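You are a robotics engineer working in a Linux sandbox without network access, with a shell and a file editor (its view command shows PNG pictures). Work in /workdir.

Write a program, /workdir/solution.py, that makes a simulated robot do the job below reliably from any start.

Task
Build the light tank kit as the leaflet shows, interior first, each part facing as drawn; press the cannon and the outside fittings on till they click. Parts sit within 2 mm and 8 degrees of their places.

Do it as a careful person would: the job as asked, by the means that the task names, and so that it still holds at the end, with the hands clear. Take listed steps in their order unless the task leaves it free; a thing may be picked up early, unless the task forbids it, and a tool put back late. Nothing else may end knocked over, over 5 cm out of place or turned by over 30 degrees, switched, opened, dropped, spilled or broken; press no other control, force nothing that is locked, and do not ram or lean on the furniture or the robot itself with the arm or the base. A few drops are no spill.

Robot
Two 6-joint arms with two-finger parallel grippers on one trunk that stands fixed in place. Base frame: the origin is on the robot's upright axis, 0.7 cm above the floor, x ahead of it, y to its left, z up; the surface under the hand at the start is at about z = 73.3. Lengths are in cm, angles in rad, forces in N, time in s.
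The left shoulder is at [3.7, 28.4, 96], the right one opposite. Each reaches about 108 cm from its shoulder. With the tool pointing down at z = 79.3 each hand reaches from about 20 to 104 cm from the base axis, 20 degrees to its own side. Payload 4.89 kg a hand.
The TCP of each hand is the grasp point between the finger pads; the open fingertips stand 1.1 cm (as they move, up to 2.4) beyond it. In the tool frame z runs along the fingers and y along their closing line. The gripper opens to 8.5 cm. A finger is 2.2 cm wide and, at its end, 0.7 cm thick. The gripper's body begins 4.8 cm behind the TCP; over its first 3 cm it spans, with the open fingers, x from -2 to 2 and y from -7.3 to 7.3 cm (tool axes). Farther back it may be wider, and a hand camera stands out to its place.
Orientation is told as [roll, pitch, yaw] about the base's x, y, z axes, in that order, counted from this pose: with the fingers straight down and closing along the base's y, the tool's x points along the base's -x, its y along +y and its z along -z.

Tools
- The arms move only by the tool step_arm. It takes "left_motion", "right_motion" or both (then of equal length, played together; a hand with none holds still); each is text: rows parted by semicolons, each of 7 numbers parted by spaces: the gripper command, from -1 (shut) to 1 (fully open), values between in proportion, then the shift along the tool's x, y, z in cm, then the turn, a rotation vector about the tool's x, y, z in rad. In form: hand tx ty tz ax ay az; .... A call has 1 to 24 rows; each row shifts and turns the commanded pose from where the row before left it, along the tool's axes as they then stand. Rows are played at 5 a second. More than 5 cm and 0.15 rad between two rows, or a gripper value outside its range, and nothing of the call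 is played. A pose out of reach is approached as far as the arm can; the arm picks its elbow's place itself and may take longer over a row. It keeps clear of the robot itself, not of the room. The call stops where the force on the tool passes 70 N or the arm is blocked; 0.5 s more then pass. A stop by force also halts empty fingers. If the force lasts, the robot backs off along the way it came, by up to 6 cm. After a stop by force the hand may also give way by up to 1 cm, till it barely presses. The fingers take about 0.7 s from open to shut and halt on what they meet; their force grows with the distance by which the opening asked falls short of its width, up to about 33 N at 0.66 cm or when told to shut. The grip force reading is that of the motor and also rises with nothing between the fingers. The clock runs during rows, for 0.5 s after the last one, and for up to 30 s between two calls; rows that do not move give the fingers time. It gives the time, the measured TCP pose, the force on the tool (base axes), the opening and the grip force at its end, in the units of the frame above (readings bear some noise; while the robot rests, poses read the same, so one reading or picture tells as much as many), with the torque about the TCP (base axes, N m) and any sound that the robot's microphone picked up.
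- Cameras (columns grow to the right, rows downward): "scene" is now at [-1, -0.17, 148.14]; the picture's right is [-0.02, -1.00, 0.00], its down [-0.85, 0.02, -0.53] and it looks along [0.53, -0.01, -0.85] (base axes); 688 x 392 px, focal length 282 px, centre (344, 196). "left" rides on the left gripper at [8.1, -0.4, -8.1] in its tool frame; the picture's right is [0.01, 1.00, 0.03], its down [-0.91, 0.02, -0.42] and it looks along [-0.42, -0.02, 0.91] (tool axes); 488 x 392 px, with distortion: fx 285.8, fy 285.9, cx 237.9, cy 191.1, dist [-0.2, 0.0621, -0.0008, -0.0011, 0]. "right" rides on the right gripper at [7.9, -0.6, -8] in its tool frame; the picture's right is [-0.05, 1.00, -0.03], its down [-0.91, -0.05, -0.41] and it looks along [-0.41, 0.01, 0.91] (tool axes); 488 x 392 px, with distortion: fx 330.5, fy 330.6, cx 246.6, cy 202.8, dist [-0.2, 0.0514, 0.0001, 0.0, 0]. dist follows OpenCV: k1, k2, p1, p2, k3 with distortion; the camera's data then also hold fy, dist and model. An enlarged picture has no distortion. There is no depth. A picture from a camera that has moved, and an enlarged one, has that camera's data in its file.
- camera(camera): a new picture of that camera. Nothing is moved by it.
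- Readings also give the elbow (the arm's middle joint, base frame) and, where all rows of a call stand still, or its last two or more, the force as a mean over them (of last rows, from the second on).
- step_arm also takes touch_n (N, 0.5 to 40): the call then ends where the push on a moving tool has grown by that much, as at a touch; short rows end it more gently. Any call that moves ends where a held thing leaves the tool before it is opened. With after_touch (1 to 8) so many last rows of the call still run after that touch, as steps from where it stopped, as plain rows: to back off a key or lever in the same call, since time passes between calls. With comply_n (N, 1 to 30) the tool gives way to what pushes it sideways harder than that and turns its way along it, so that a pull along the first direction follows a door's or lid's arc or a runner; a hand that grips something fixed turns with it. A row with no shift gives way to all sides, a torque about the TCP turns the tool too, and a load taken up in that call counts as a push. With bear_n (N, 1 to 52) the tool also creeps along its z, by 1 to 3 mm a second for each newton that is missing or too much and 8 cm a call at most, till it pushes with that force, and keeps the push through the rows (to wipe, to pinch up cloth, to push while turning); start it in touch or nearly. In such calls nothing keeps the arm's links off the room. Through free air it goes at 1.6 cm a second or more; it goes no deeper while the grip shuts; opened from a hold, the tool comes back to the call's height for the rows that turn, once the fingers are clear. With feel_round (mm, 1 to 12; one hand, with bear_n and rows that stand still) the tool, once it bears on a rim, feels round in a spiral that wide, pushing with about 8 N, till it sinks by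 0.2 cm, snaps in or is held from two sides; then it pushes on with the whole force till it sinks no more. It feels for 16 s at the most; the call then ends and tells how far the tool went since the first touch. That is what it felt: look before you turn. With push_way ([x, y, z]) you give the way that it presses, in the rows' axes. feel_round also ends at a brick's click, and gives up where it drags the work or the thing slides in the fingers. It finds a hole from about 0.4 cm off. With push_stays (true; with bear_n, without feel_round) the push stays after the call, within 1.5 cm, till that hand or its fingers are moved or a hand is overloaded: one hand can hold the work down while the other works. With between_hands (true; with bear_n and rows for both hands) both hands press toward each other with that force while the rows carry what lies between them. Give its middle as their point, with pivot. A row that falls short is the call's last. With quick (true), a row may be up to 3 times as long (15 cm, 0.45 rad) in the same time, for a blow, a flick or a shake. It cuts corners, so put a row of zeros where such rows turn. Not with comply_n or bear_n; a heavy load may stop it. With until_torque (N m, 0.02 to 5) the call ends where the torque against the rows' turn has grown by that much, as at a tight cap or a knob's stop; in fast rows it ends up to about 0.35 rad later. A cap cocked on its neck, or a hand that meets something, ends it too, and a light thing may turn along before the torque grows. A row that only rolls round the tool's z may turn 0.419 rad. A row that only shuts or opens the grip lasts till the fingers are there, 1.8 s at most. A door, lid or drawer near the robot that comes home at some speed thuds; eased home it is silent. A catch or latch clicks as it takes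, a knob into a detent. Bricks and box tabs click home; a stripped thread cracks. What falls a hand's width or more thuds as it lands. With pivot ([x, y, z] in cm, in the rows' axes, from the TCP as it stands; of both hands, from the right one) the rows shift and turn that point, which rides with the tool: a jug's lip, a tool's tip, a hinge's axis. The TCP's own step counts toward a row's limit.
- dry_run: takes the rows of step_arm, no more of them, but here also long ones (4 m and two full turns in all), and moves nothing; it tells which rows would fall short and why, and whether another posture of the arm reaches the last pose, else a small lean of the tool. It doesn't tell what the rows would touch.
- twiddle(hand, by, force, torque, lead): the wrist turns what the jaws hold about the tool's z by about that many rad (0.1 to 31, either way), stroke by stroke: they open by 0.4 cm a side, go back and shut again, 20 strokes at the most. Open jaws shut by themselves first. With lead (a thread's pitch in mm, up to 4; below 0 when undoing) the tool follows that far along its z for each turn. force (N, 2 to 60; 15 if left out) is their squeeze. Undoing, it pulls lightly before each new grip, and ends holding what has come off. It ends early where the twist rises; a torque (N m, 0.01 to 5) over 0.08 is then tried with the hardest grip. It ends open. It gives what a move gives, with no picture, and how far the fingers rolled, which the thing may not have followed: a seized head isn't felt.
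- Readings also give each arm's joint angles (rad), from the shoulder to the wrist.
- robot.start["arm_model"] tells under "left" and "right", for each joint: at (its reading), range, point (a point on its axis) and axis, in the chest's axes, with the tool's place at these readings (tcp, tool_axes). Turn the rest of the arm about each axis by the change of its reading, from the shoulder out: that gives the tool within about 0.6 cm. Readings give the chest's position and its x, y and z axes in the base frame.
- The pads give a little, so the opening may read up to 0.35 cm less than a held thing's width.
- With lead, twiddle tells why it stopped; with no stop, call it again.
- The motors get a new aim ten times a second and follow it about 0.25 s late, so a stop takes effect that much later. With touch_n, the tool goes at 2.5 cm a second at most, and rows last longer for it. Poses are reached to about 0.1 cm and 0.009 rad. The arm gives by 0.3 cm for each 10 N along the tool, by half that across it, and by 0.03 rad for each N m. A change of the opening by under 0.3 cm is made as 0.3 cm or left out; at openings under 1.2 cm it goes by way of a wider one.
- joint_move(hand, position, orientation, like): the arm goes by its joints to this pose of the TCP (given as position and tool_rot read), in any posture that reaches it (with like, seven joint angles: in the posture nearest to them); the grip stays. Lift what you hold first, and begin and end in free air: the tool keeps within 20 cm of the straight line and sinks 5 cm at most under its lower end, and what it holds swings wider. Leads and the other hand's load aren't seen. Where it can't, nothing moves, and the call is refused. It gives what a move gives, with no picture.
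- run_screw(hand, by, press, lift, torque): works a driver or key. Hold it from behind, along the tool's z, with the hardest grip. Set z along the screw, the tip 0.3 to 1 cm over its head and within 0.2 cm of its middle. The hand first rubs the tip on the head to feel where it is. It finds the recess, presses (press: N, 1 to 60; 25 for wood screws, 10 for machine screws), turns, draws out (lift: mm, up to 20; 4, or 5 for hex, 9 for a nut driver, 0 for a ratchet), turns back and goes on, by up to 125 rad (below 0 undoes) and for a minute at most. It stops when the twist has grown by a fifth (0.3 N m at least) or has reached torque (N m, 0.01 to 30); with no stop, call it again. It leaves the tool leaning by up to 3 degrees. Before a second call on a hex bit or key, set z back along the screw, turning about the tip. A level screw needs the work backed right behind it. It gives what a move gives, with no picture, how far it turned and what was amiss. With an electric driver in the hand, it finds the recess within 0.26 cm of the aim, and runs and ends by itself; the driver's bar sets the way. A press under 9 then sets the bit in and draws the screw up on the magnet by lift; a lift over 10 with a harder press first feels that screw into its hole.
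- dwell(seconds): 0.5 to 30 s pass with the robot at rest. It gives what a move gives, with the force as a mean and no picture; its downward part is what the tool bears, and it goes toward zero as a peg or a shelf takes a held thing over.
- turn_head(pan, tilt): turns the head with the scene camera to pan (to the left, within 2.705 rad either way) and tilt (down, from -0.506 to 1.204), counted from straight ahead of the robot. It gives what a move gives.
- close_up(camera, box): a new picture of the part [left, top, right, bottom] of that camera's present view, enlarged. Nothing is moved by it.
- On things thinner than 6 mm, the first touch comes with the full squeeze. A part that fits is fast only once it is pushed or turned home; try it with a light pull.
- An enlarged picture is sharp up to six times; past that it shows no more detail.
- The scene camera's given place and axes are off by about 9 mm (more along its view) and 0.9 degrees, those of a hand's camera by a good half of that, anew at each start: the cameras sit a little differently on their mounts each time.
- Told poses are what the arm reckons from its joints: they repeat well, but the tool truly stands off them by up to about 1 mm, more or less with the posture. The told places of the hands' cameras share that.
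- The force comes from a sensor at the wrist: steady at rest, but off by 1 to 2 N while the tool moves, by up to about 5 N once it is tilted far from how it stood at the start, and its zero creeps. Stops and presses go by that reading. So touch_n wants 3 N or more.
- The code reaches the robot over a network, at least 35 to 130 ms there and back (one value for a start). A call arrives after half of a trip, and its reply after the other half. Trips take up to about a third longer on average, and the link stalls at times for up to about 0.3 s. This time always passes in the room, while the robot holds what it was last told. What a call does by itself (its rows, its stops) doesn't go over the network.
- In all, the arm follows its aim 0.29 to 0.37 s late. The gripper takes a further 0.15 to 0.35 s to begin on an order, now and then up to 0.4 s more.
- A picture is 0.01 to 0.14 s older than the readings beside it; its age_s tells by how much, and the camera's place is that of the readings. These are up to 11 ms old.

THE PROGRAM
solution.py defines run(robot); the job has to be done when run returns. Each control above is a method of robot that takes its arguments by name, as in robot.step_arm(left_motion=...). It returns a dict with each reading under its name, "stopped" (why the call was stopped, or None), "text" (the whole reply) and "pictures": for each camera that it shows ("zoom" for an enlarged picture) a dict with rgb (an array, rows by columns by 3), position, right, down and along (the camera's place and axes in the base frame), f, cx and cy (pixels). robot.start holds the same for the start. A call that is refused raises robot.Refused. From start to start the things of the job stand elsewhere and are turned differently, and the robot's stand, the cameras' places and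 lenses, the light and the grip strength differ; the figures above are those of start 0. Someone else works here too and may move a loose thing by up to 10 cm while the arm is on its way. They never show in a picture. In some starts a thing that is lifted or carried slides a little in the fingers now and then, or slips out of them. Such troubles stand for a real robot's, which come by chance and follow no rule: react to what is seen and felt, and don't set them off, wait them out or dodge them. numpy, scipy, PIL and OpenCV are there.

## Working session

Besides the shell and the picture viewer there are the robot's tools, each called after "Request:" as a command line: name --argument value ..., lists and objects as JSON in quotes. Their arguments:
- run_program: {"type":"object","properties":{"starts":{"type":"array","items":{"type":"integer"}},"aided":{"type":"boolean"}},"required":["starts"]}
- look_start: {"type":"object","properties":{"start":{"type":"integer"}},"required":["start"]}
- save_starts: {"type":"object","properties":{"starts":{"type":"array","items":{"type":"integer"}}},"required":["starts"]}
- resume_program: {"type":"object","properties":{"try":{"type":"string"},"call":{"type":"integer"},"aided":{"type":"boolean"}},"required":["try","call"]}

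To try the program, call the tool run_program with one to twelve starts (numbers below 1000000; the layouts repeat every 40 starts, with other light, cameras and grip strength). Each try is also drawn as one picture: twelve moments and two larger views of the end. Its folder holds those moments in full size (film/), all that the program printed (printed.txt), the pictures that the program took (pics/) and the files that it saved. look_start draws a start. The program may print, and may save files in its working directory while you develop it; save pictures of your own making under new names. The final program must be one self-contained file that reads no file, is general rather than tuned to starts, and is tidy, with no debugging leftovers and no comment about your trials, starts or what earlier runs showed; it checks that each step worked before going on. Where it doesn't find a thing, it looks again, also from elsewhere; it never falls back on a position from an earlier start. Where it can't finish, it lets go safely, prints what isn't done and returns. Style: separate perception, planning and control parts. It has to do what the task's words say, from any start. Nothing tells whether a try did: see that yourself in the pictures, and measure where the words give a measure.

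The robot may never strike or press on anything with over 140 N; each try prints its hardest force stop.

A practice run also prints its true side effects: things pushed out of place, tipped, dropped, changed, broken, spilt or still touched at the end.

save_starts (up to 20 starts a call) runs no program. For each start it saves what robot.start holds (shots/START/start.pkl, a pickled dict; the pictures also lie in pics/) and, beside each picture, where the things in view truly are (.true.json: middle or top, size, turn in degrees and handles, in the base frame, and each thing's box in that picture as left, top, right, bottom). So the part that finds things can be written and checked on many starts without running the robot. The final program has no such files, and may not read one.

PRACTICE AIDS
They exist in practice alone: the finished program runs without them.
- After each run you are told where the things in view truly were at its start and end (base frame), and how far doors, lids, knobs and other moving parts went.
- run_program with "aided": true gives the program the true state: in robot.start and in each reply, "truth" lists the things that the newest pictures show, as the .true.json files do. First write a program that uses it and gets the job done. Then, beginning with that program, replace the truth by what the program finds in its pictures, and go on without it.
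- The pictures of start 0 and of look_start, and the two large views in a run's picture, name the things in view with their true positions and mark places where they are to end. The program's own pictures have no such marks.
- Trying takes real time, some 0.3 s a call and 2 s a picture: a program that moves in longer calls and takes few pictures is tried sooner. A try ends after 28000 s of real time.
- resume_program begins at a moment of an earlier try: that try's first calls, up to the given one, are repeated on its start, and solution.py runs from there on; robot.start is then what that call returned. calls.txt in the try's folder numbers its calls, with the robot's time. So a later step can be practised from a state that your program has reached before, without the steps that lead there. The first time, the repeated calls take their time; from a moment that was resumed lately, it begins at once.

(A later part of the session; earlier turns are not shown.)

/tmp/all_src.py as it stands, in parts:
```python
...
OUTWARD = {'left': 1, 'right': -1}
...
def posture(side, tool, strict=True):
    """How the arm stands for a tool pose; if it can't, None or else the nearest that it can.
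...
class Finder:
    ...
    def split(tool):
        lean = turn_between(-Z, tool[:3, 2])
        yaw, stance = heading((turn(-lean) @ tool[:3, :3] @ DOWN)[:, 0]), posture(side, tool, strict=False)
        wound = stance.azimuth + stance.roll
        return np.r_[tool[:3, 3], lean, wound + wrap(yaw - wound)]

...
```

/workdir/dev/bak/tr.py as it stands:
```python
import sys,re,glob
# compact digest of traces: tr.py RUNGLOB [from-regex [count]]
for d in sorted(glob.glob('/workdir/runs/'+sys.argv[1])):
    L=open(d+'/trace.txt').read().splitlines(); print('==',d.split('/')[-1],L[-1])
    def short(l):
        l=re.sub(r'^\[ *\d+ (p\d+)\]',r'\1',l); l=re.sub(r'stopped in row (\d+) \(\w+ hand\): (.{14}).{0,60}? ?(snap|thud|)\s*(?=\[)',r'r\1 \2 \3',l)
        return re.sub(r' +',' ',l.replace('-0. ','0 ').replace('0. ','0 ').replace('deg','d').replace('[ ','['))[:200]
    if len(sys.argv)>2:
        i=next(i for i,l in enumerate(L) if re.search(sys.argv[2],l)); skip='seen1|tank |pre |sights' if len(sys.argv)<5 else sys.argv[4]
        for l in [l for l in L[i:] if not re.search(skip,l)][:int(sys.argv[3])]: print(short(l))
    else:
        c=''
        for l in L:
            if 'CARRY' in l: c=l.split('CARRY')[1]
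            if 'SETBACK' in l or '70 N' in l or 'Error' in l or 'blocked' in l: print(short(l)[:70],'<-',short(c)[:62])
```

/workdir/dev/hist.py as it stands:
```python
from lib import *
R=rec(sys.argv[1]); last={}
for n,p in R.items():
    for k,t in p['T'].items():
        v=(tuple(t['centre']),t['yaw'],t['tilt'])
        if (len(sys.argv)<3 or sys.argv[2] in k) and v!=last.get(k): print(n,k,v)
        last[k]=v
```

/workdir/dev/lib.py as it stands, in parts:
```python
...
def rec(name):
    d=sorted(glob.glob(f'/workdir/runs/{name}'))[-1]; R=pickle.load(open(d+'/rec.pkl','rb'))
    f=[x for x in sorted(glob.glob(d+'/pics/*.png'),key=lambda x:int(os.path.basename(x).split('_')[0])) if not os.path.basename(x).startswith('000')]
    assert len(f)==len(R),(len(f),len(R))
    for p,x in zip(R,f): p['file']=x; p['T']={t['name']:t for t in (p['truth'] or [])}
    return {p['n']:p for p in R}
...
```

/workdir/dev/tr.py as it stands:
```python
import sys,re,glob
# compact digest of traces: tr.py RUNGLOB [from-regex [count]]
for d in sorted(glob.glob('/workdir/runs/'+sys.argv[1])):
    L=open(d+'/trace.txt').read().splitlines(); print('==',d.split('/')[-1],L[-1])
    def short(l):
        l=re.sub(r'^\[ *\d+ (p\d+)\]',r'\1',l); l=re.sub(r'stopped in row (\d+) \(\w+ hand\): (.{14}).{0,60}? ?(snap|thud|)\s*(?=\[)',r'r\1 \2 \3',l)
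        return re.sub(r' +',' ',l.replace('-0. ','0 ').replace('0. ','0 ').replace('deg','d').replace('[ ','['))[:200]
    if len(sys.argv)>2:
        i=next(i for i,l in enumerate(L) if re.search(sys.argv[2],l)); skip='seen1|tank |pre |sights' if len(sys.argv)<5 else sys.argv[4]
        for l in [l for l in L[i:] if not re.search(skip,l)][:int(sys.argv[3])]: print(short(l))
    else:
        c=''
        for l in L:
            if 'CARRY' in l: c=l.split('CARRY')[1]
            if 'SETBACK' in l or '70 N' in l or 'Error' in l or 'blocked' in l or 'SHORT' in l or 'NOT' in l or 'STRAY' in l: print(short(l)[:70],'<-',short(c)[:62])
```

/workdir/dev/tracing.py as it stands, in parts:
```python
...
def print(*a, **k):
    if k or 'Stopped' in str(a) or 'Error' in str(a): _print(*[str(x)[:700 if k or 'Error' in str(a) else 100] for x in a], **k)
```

View /workdir/dev/v/a.png

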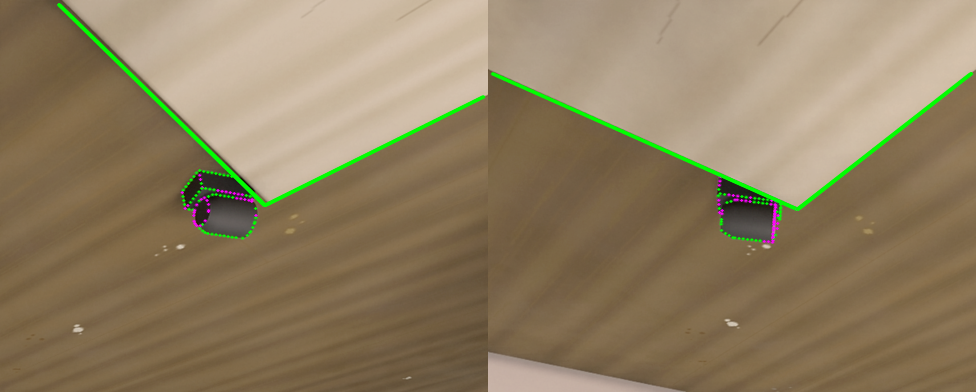

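```bash
cd /workdir/dev && grep -h -E 'p1(09|10)\].*(SHORT|CARRY)' ../runs/014_start22/trace.txt | cut -c1-330; python - <<'E'
from lib import *
R=rec('014_start22')
for n in (108,109,110):
    for k,a in R[n]['state']['arms'].items(): print(n,k,a[0][:3,3],np.array(posture(k,a[0],False)[:3]))
A=[]
for d in glob.glob('/workdir/runs/014_*'):
    for n,p in rec(d.split('/')[-1]).items():
        if p['cam'] in OUTWARD: t=p['state']['arms'][p['cam']][0]; A.append((round(-OUTWARD[p['cam']]*float(posture(p['cam'],t,False).azimuth),2),d[-7:],n,t[:3,3].round()))
for a in sorted(A,key=lambda a:-a[0])[:8]: print(a)
E
python tr.py 014_start8 'CARRY exhaust' 26 'seen1|tank |SHORT|pre '; python hist.py 014_start8 exhaust | head
```

```text
[ 856 p109] CARRY searchlight left c3.1 t11/10 X z-0.24 w2.03 f0.00 o1.1 MOVE [ 33.66 -13.22  74.95]
[ 864 p109]   SHORT left [ 23.65 -41.77  80.94] [  6.84  -8.97 -10.83] [ -0.4   1.5 -21.3]deg [-1.15  0.6  -1.29] clock: 622.9 left_position: [24.77, -29.31, 90.32] left_tool_rot: [-0.067, -0.154, -2.074] left_contact_force: [0.0, -0.1, -0.1] left_mean force: [-0.14, -0.16, -0.16] left_wrist_torque: [0.02, 0.0, 0
[ 869 p110]   SHORT left [ 23.7  -41.75  76.44] [-0.28 -0.47 -3.97] [-0.1  0.2 -1.2]deg [-1.15  0.58 -1.3 ] clock: 630.9 left_position: [23.8, -41.1, 80.4] left_tool_rot: [-0.01, -0.19, -2.43] left_contact_force: [0.5, -0.5, 0.1] left_wrist_torque: [0.09, 0.08, 0.01] left_opening: 3.15 left_grasp_force: 0.1
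108 left [ 30.03  40.   108.07] [ 0.509 -0.577 -0.508]
108 right [ 34.59 -38.71  86.02] [ 0.072 -0.717 -2.279]
109 left [ 30.03  40.   108.07] [ 0.509 -0.577 -0.508]
109 right [ 22.05 -31.49  86.02] [ 0.359 -0.803 -2.567]
110 left [ 24.77 -29.31  90.32] [-1.075  0.21  -1.002]
110 right [ 59.96 -45.76 108.21] [-0.321 -0.069  0.326]
(1.18, 'start22', 173, array([ 23., -11.,  87.]))
(1.11, 'start22', 133, array([ 30., -20.,  89.]))
(1.09, 'start22', 129, array([ 24., -42.,  81.]))
(1.08, 'start22', 110, array([ 25., -29.,  90.]))
(1.07, 'start22', 174, array([32., -9., 82.]))
(1.03, 'start22', 48, array([ 33., -29.,  82.]))
(1.02, 'start22', 143, array([32., 26., 82.]))
(1.01, 'start17', 201, array([36., -2., 83.]))
== 014_start8 [1345 p175] END
p88 CARRY exhaust deck right c2.3 t0/0 X z0.93 w5.58 f0.00 o1.1 SEAT
p89 held 5.57 [0.02 0 0.02] [0 0 0.]d
p89 right r8 the held thing [67.4 -11.13 85.91] [0.2, 0.2, -0.4] 2.0
p89 SETBACK it has turned in the fingers
p89 let go at [ 9.99 -12.32 28.23] [-0.4 0.3 -3.4]d 0.0
p89 SETBACK it has slipped from the fingers
p98 seen2 exhaust deck 0.72 [68.3 -4. 75.6] t0; crate 0.66 [78.7 -4.1 75.1] t1 | unseen []
p98 CARRY exhaust deck right c2.2 t0/0 X z0.93 w5.58 f0.00 o1.1 SEAT
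p99 held 5.57 [0 0 -0.01] [0 0 0.]d
p100 load 0.58 [-0.01 -0.02 -0.01] [0.3 0 0.1]d* | 0.66 [0.04 -0.02 -0.09] [0.3 0.1 0.1]d
p101 load 0.64 [0.04 0.03 -0.01] [0.1 -0.1 -0.1]d* | 0.68 [0.08 0.04 -0.08] [0.1 -0.1 -0.1]d
p101 right r12 changed by as [66.84 -15.14 81.92] [0.2, 0.1, 0.3] 5.57
p101 let go at [-0.07 0.03 0.03] [0.1 0.1 0 ]d 5.57
p102 seated 0.68 [-0.03 0.06 0 ] [-0.1 0 -0.1]d* | 0.59 [-0.01 0.08 0.18] [2.2 -0.8 -0.2]d
p104 seen2 grille deck 0.73 [66.6 -51.5 75.3] t0 | unseen []
p104 CARRY grille deck right c1.0 t0/0 X z0.58 w5.47 f0.00 o1.1 MOVE [67.49 5.93 75.31]
p105 held 5.45 [-0.06 0 -0.02] [0 0 0.]d
p105 right r17 changed by as [67.53 6.08 76.96] [0.1, 0.1, 0.4] 5.45
p105 let go at [-26.74 2. -4.62] [ -0.2 -0.1 -138.2]d 5.45
p107 seen2 grille deck 0.73 [67.5 5.9 75.4] t1 | unseen []
p107 CARRY grille deck right c4.3 t1/0 X z1.49 w5.47 f0.45 o1.1 SEAT
p108 held 5.48 [0 0 0.01] [0 0 0.]d
p109 load 0.78 [0.01 0.01 0.01] [0.3 0 -0.1]d* | 0.80 [0 0.01 0.04] [0.4 -0.1 -0.1]d
p110 load 0.82 [0.01 0.05 0 ] [0.2 -0.2 0 ]d* | 0.82 [0.02 0.05 -0.01] [0.2 -0.3 0 ]d
p110 right r17 changed by as [67.11 -20.78 82.95] [0.1, -0.2, 0.4] 5.48
p110 let go at [-0.01 -0.02 0.4 ] [0.3 -0.5 -0.2]d 5.48
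1 tank exhaust deck ((70.0, 5.6, 75.7), -95.0, 0)
90 tank exhaust deck ((68.2, -4.0, 75.7), -89.0, 0)
100 tank exhaust deck ((66.8, -15.3, 84.4), -86.0, 1)
101 tank exhaust deck ((66.7, -15.2, 81.6), -87.0, 1)
102 tank exhaust deck ((66.8, -15.2, 80.3), -87.0, 0)
158 tank exhaust deck ((66.7, -15.2, 80.3), -87.0, 0)
164 tank exhaust deck ((66.8, -15.2, 80.3), -87.0, 0)
175 tank exhaust deck ((66.7, -15.1, 80.3), -87.0, 0)
```

```bash
cd /workdir/dev && wc -l src/*.py && cat src/k_control.py
```

```text
   280 src/a_geometry.py
    37 src/b_solids.py
   144 src/c_shapes.py
   137 src/d_kit.py
    86 src/e_robot.py
   200 src/f_fitting.py
   327 src/g_finding.py
   126 src/h_room.py
   186 src/i_motion.py
   205 src/j_grasping.py
   143 src/k_control.py
   338 src/l_job.py
  2209 total
# ======================================================================================
# Control: the arms and the cameras
# ======================================================================================

class Setback(Exception):
    """A step didn't work; the job may go on after a fresh look."""


class Arm:
    """One arm: its moves, its fingers and the part that they hold."""

    STILL = np.zeros(6)

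    def __init__(self, robot, side):
        self.robot, self.side, self.reading = robot, side, robot.start
        self.asked_opening = WIDEST
        self.part = self.grasp = None

    @property
    def tool(self):
        rotation = Rotation.from_euler('xyz', self.reading[f'{self.side}_tool_rot']).as_matrix()
        return pose(rotation @ DOWN, self.reading[f'{self.side}_position'])

    @property
    def opening(self):
        return float(np.clip(self.reading[f'{self.side}_opening'], 0, WIDEST))

    @property
    def load(self):
        return Body(self.part.shape, self.tool @ inverse(self.grasp.hold))

    @property
    def bodies(self):
        return arm_bodies(self.side, self.tool, self.opening)

    @property
    def outline(self):
        """Points of the fingers and their load, in the tool's frame."""
        points = gripper_points(round(self.opening, 1), round(self.asked_opening, 1))
        return np.vstack([points, apply(inverse(self.grasp.hold), self.part.shape.points)]) if self.part else points

    def _play(self, steps, **options):
        """Plays shifts and turns as rows; tells whether they ran to their end."""
        command = 2 * self.asked_opening / WIDEST - 1
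        for first in range(0, len(steps), 24):
            rows = '; '.join(' '.join(f'{n:.4f}' for n in (command, *step)) for step in steps[first:first + 24])
            self.reading = self.robot.step_arm(**{f'{self.side}_motion': rows}, **options)
            if self.part and any(sound in str(self.reading.get('heard')) for sound in ('snap', 'click')):
                self.part.clicked = True
            if self.reading['stopped']:
                return False
        return True

    def follow(self, tools, rests=2, **options):
        changes = [inverse(before) @ after for before, after in zip([self.tool, *tools], tools)]
        steps = [np.r_[change[:3, 3], turn_vector(change)] for change in changes]
        return self._play([step for step in steps if np.abs(step).max() > 1e-4] + [self.STILL] * rests, **options)

    def creep(self, *goals, stride=0.5, touch=6.0):
        """Moves straight through the goals till something is touched; tells whether nothing was."""
        return self.follow(glide_through(self.side, [self.tool, *goals], stride), rests=1, touch_n=touch)

    def rise(self, height):
        self.follow(glide(self.side, self.tool, shift(Z * height) @ self.tool, 1.0))

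    def press_down(self, force):
        self._play([self.STILL] * 5, bear_n=force, push_way=(-self.tool[2, :3]).tolist())

    def set_fingers(self, opening):
        self.asked_opening = min(opening, WIDEST)
        self._play([self.STILL] * 3)

    def check_grip(self):
        if self.opening < 0.3:
            self.part.lost_at = self.load.middle
            self.let_go()
            raise Setback('it has slipped from the fingers')
        if abs(self.opening - self.grasp.width) > 0.35:
            self.grasp = Grasp(self.grasp.hold, self.opening)
            raise Setback('it has turned in the fingers')

    def let_go(self):
        self.set_fingers(self.opening + RELEASE)
        self.part = self.grasp = None


class Eyes:
    """The cameras, and what has been learnt about them."""

    ZOOM = 6

    def __init__(self, robot, arms):
        self.robot, self.arms, self.lenses = robot, arms, robot.start['pictures']
        self.mounts = {side: inverse(arm.tool) @ camera_frame(self.lenses[side]) for side, arm in arms.items()}
        self.errors, self.greens = {}, {}

    def _enlarged(self, camera, low, high):
        size = np.array(self.lenses[camera]['rgb'].shape[1::-1])
        low = np.clip(np.floor(low), 0, size - 40).astype(int)
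        high = np.clip(np.ceil(high), low + 40, size).astype(int)
        return self.robot.close_up(camera=camera, box=[*low.tolist(), *high.tolist()])['pictures']['zoom']

    def _view(self, camera, picture):
        blockers = self.arms[camera].bodies[:1] if camera in self.arms else \
            [TRUNK, *(body for arm in self.arms.values() for body in arm.bodies)]
        return View(picture, self.errors.get(camera), blockers, self.greens.get(camera))

    def from_hand(self, arm, point, radius):
        """A view from an arm's camera of what lies within a radius of a point."""
        lens = self.lenses[arm.side]
        local = apply(inverse(arm.tool @ self.mounts[arm.side]), point)
        flat = local[:2] / local[2]
        bent = np.polyval([*lens.get('dist', (0, 0))[1::-1], 1], flat @ flat)
        middle = flat * bent * lens['f'] + (lens['cx'], lens['cy'])
        half = max(radius / local[2] * lens['f'], 33) * np.array([1.24, 1])
        return self._view(arm.side, self._enlarged(arm.side, middle - half, middle + half))

    def turn_head_to(self, point):
        sight = point - self.lenses['scene']['position']
        self.robot.turn_head(pan=float(heading(sight)), tilt=float(np.arctan2(-sight[2], np.hypot(*sight[:2]) + 5)))

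    def from_head(self):
        return self._view('scene', self.robot.camera(camera='scene')['pictures']['scene'])

    def panorama(self, points):
        """The head's view round some points, pieced together from enlarged pictures."""
        picture = self.robot.camera(camera='scene')['pictures']['scene']
        wide = self._view('scene', picture)
        tile, pixels = wide.size // self.ZOOM, wide.project(points)
        low = np.maximum(pixels.min(0) - 10, 0).astype(int)
        high = np.minimum(pixels.max(0) + 10, wide.size).astype(int)
        rgb = cv2.resize(wide.rgb[low[1]:high[1], low[0]:high[0]], None, fx=self.ZOOM, fy=self.ZOOM)
        centre = (wide.centre + 0.5 - low) * self.ZOOM
        for cell in np.unique((pixels[wide.shows(pixels)] - low) // tile, axis=0):
            piece = self._view('scene', self._enlarged('scene', low + cell * tile - 1, low + (cell + 1) * tile + 1))
            factor = wide.focal * self.ZOOM / piece.focal
            placing = np.column_stack([factor * np.eye(2), centre - 0.5 - factor * piece.centre])
            inside = cv2.warpAffine(np.ones(piece.size[::-1], np.float32), placing, rgb.shape[1::-1]) > 0.999
            colours = cv2.warpAffine(piece.rgb, placing, rgb.shape[1::-1])[inside]
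            rgb[inside] = colours * rgb[inside].mean(0) / colours.mean(0)
        return self._view('scene', dict(picture, rgb=rgb, f=wide.focal * self.ZOOM, cx=centre[0], cy=centre[1]))
```

```bash
cd /workdir/dev && cat src/l_job.py
```

```text
# ======================================================================================
# The job
# ======================================================================================

class Builder:
    """Looks the work place over and builds the parts in, one after the other."""

    TRIES = 12   # for each part, moves to a better place included
    NUDGES = ((0, 0), (0, 0), (0.16, 0), (-0.16, 0), (0, 0.16), (0, -0.16))

    def __init__(self, robot):
        self.arms = {side: Arm(robot, side) for side in OUTWARD}
        self.eyes = Eyes(robot, self.arms)
        self.world, self.rests = None, {}

    def build(self):
        self.get_bearings()
        self.take_stock()
        for part in self.world.parts:
            self.build_in(part)
        self.withdraw()

    def get_bearings(self):
        for _ in range(3):
            try:
                self.survey()
                return self.calibrate_cameras()
            except Setback as setback:
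                print(f'hull: {setback}')
        raise Setback('the hull could not be measured')

    def build_in(self, part):
        upset = False
        for _ in range(self.TRIES):
            try:
                if upset:
                    self.take_stock()
                    self.empty_hands()
                upset = False
                self.carry_once(part)
            except Setback as setback:
                print(f'{part.kind.name}: {setback}')
                upset = True
            if part.built_in:
                return
        raise Setback(f'the {part.kind.name} could not be built in')

    def carry_once(self, part):
        """Carries the part to its seat or to a better place, or clears a neighbour out of its way."""
        self.find(part)
        if sits(part.body, part, self.world) and (part.clicked or not part.kind.clicks):
            return self.world.build_in(part)
        carry = next_carry(part, self.world, self.hindrances())
        if carry and carry.part is not part:
            self.find(carry.part)
            carry = next_carry(part, self.world, self.hindrances())
        if not carry:
            raise Setback('there is no way to take it')
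        arm = self.take_turn(carry.side)
        self.pick_up(arm, carry)
        if carry.seats:
            self.seat(arm, carry)
        else:
            self.set_down(arm, carry)

    def empty_hands(self):
        for arm in self.arms.values():
            if arm.part:
                carry = CarryPlanner(arm.part, self.world, self.hindrances(), arm.side, arm.grasp).to_any_place()
                if not carry:
                    raise Setback(f'there is no place to put the {arm.part.kind.name} down')
                self.set_down(self.take_turn(arm.side), carry)

    def withdraw(self):
        self.empty_hands()
        self.send_arms(self.rests)

    # ---- Moving about ----

    def other(self, side):
        return next(arm for arm in self.arms.values() if arm.side != side)

    def choose_rests(self, away_from):
        self.rests = {side: resting_pose(side, self.world, away_from) for side in self.arms}

    def hindrances(self):
        """For each arm, the other one at its rest."""
        idle = {side: self.other(side).side for side in self.arms}
        return {side: arm_bodies(idle[side], self.rests[idle[side]], WIDEST) for side in self.arms}

    def travel(self, arm, goal, opening=None):
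        if opening and abs(opening - arm.asked_opening) > 0.01:
            arm.asked_opening = opening
        elif np.abs(apply(arm.tool, arm.outline) - apply(goal, arm.outline)).max() < 0.2:
            return
        tools = route(arm.side, arm.tool, goal, arm.outline, self.world, self.other(arm.side).bodies)
        if not tools:
            raise Setback(f'the {arm.side} arm has no clear way')
        arrived = arm.follow(tools)
        if arm.part:
            arm.check_grip()
        if not arrived:
            arm.rise(2.0)
            raise Setback(f'the {arm.side} arm was stopped on its way')

    def send_arms(self, goals):
        for arm in sorted(self.arms.values(), key=lambda arm: arm.tool[2, 3]):
            self.travel(arm, goals[arm.side])

    def take_turn(self, side):
        """Gives an arm the room to work."""
        idle = self.other(side)
        self.travel(idle, self.rests[idle.side])
        return self.arms[side]

    # ---- Looking ----

    def survey(self):
        """Finds the hull, the leaflet, the board and the table, roughly."""
        for arm in self.arms.values():
            arm.rise(max(HIGHEST - arm.tool[2, 3], 0.1))
        for spot in (None, (60, 0), (55, 30), (55, -30)):
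            if spot:
                self.eyes.turn_head_to(np.array([*spot, TABLE_HEIGHT]))
            view = self.eyes.from_head()
            if hull := sight_hull(view):
                view.green = self.eyes.greens['scene'] = green_of(hull, [view])
                self.world = sight_room(view, hull)
                self.choose_rests(hull.middle)
                self.eyes.turn_head_to(hull.middle)
                return
        raise Setback('the hull is nowhere to be seen')

    def clear_the_view(self):
        eye = self.eyes.lenses['scene']['position']
        self.send_arms({side: unhiding_pose(side, self.world, eye) for side in self.arms})

    def calibrate_cameras(self):
        """Learns the hull's pose, the kit's size and how the cameras sit, from views of the hull."""
        hull, views = self.world.tank, []
        for side in self.arms:
            arm = self.take_turn(side)
            for tool in calibration_viewpoints(side, self.world, self.hindrances()):
                self.travel(arm, tool)
                views.append((side, self.eyes.from_hand(arm, hull.middle, hull.shape.radius + 2)))
        self.clear_the_view()
        views.append(('scene', self.eyes.panorama(hull.points)))
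        measures = measure_hull(views, hull)
        if not measures:
            raise Setback('its views do not agree')
        hull, size, self.eyes.errors = measures
        self.eyes.greens = {camera: green_of(hull, [view for name, view in views if name == camera])
                            for camera in self.eyes.errors}
        self.world = sight_room(self.eyes.from_head(), hull)
        self.world.parts = kit_parts(size)

    def take_stock(self):
        """Looks with the head where the tank and all loose parts are."""
        world = self.world
        self.clear_the_view()
        view = self.eyes.panorama(work_area(world, 3.0))
        tank = sight_tank(view, world.tank, 14, FLAT).body
        if np.abs(tank.points - world.tank.points).max() > 0.4:
            world.tank = tank
        world.board = trimmed(world.board, view, world.things())
        held = [arm.part for arm in self.arms.values()]
        parts = [part for part in world.parts if not part.built_in and part not in held]
        self.note(sight_parts([view], table_patches(view, world), parts, world))

    def note(self, sightings):
        """Takes sightings of parts over; a faint one doesn't oust what is known."""
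        moved = [part for part, seen in sightings.items() if not part.body or seen.likeness > 0.4]
        for part in moved:
            part.body = sightings[part].body
        for part in self.world.parts:
            if part.body and part not in moved and any(overlap(part.body, other.body) for other in moved):
                part.body = None

    def look_closely(self, target, radius, looks):
        """Two views of a body and what lies round it, from a hand; the place is added to the looks."""
        tools = {side: arm.tool for side, arm in self.arms.items()}
        viewpoints = stereo_viewpoints(target, self.world, self.hindrances(), tools, looks)
        if not viewpoints:
            return []
        arm, views = self.take_turn(viewpoints[0]), []
        for tool in viewpoints[1]:
            self.travel(arm, tool, WIDEST)
            views.append(self.eyes.from_hand(arm, target.middle, radius))
        looks.append((views[0].eye + views[1].eye) / 2)
        return views

    def inspect(self, part, target, radius, likely=True):
        """Looks for a part round a body, and measures its neighbours; tells whether it is there.

        A part that isn't plainly upright is looked at from another side too. Where it is likely
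        to be, it is sought in any pose.
        """
        world, views = self.world, []
        self.choose_rests(target.middle)
        parts = [part] + [other for other in world.parts if other is not part and not other.built_in
                          and (not other.body or np.linalg.norm(other.body.middle - target.middle) < radius)]
        for _ in range(2):
            views += self.look_closely(target, radius, part.looks)
            patches = [Patch(view, target.middle, (radius, radius), PART_STEP) for view in views]
            sightings = sight_parts(views, patches, parts, world)
            seen = sightings.get(part, NOTHING)
            if seen.likeness > 0.45 and seen.body.upright or seen.likeness < 0.3 and not likely:
                break
        if views and seen.likeness < 0.45 and (likely or seen.body or world.tank.is_near(target.middle, 6)):
            sightings[part] = best([seen, sight_stray(views, part, target.middle, radius, world)])
        part.body = None
        self.note({other: seen for other, seen in sightings.items() if seen.likeness > 0.3})
        if part.body and part.kind.rivets and part.body.upright:
            part.body = faced_by_rivets(part, views)
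        return part.body is not None

    def find(self, part):
        """Measures where a part lies; if it isn't where it was, it is searched for."""
        def is_round(spot, likely):
            spot = np.r_[spot[:2], self.world.level]
            return self.inspect(part, Body(part.shape, shift(spot)), 11.0, likely) and is_there()

        def is_there():
            supposed = part.body
            if not self.inspect(part, supposed, part.shape.radius + 4.5):
                part.mirages.append(supposed.middle)
            return part.body is not None

        lost_at, part.lost_at = part.lost_at, None
        if part.body and is_there() or lost_at is not None and is_round(lost_at, True):
            return
        for _ in range(2):
            self.take_stock()
            if part.body and is_there():
                return
        if not any(is_round(spot, False) for spot in search_spots(self.world)):
            raise Setback('it is nowhere to be seen')

    # ---- Handling ----

    def pick_up(self, arm, carry):
        part, grasp, world = carry.part, carry.grasp, self.world
        self.travel(arm, approach(part.body.pose @ grasp.hold, 4.5), carry.opening)
        views = [self.eyes.from_hand(arm, part.body.middle, part.shape.radius + 1)]
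        others = [world.board, *world.things(without=part)]
        body = fit(part.body, views, others, (0.25, 0.1, 0.05), STANDING)
        if sighting(body, views, others).likeness < 0.2:
            part.body = None
            raise Setback('it has moved')
        tool = body.pose @ grasp.hold
        arm.creep(approach(tool, 3.5), tool)
        short = apply(inverse(tool), arm.tool[:3, 3]) * [1, 0, 1]
        if np.linalg.norm(short) < 0.25:
            arm.set_fingers(0)
        if abs(arm.opening - grasp.width) > 0.25:
            world.misgrips.append(tool)
            arm.set_fingers(carry.opening)
            raise Setback('the fingers did not get hold of it')
        arm.part, arm.grasp = part, Grasp(grasp.hold @ shift(short), grasp.width)
        part.body = None

    def set_down(self, arm, carry):
        part, tool = arm.part, carry.goal.pose @ arm.grasp.hold
        self.travel(arm, shift(4.5 * Z) @ tool)
        arm.creep(shift(-0.5 * Z) @ tool, stride=0.3, touch=4.0)
        arm.check_grip()
        if arm.tool[2, 3] - tool[2, 3] > 2.0:
            raise Setback('something lies where it was to be set down')
        arm.let_go()
        arm.set_fingers(arm.opening + 0.8)
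        part.body = carry.goal
        part.moves += 1

    def sight_load_and_tank(self, arm, point, reaches):
        """Measures in one picture how the part sits in the fingers and where the tank stands."""
        world = self.world
        arm.check_grip()
        view = self.eyes.from_hand(arm, point, 8.0)
        load = sight_load(view, arm.load, arm.tool, world.tank)
        swing = np.linalg.norm(turn_vector(inverse(arm.load.pose) @ load.pose))
        arm.grasp = Grasp(inverse(load.pose) @ arm.tool, arm.grasp.width)
        if swing > 0.3:
            raise Setback('it has turned in the fingers')
        tank = fit(world.tank, [view], [load], reaches, LEVEL)
        if sighting(tank, [view], [load]).likeness < 0.25:
            raise Setback('the tank has moved')
        world.tank = tank

    def seat(self, arm, carry):
        """Sets the held part on its pegs, presses it home if it has to click, and checks it."""
        part, world = arm.part, self.world
        seat = inverse(world.tank.pose) @ carry.goal.pose
        hover = hover_offset(part.shape, seat, world.tank.shape)

        def tool_at(offset):
            return world.tank.pose @ shift(offset) @ seat @ arm.grasp.hold

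        def height():
            return arm.tool[2, 3] - tool_at(0 * Z)[2, 3]

        self.travel(arm, tool_at(Z * (world.tank.shape.high[2] - seat[2, 3] + 1.5)))
        self.sight_load_and_tank(arm, carry.goal.middle, (0.8, 0.4, 0.2, 0.08))
        part.clicked = False
        for nudge in np.array(self.NUDGES) @ [X, Y]:
            arm.creep(tool_at(hover * [1, 1, 0] + Z * max(height() - 1, hover[2])), tool_at(hover))
            self.sight_load_and_tank(arm, carry.goal.middle, (0.3, 0.15, 0.06))
            arm.creep(tool_at(hover + nudge), tool_at(nudge + 0.8 * Z), tool_at(nudge - 0.8 * Z), stride=0.15)
            if height() > 1.2:
                raise Setback('it meets something over its seat')
            for force in (10, 20, 30, 40, 50) if part.kind.clicks else ():
                if not part.clicked and (force <= 30 or height() < 0.3):
                    arm.press_down(force)
            arm.check_grip()
            if part.clicked if part.kind.clicks else height() < max(0.5, carry.fall + 0.2):
                break
            arm.rise(max(hover[2] - height(), 0.3))
        else:
            raise Setback('it does not go onto its pegs')
        arm.let_go()
        arm.rise(6.0)
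        seen = sight_seated(self.eyes.from_hand(arm, carry.goal.middle, 7.0), part, world)
        if sits(seen, part, world, 0.35 if part.clicked else 0.2):
            world.build_in(part)
        else:
            part.body = seen or world.seated(part)


def run(robot):
    builder = Builder(robot)
    try:
        builder.build()
    except (Setback, robot.Refused) as reason:
        parts = builder.world.parts if builder.world else []
        left = [part.kind.name for part in parts if not part.built_in] if parts else ['all']
        print(f'Stopped: {reason}. Parts not built in: {", ".join(left) or "none"}.')
        if builder.world:
            with suppress(Setback, robot.Refused):
                builder.withdraw()
```

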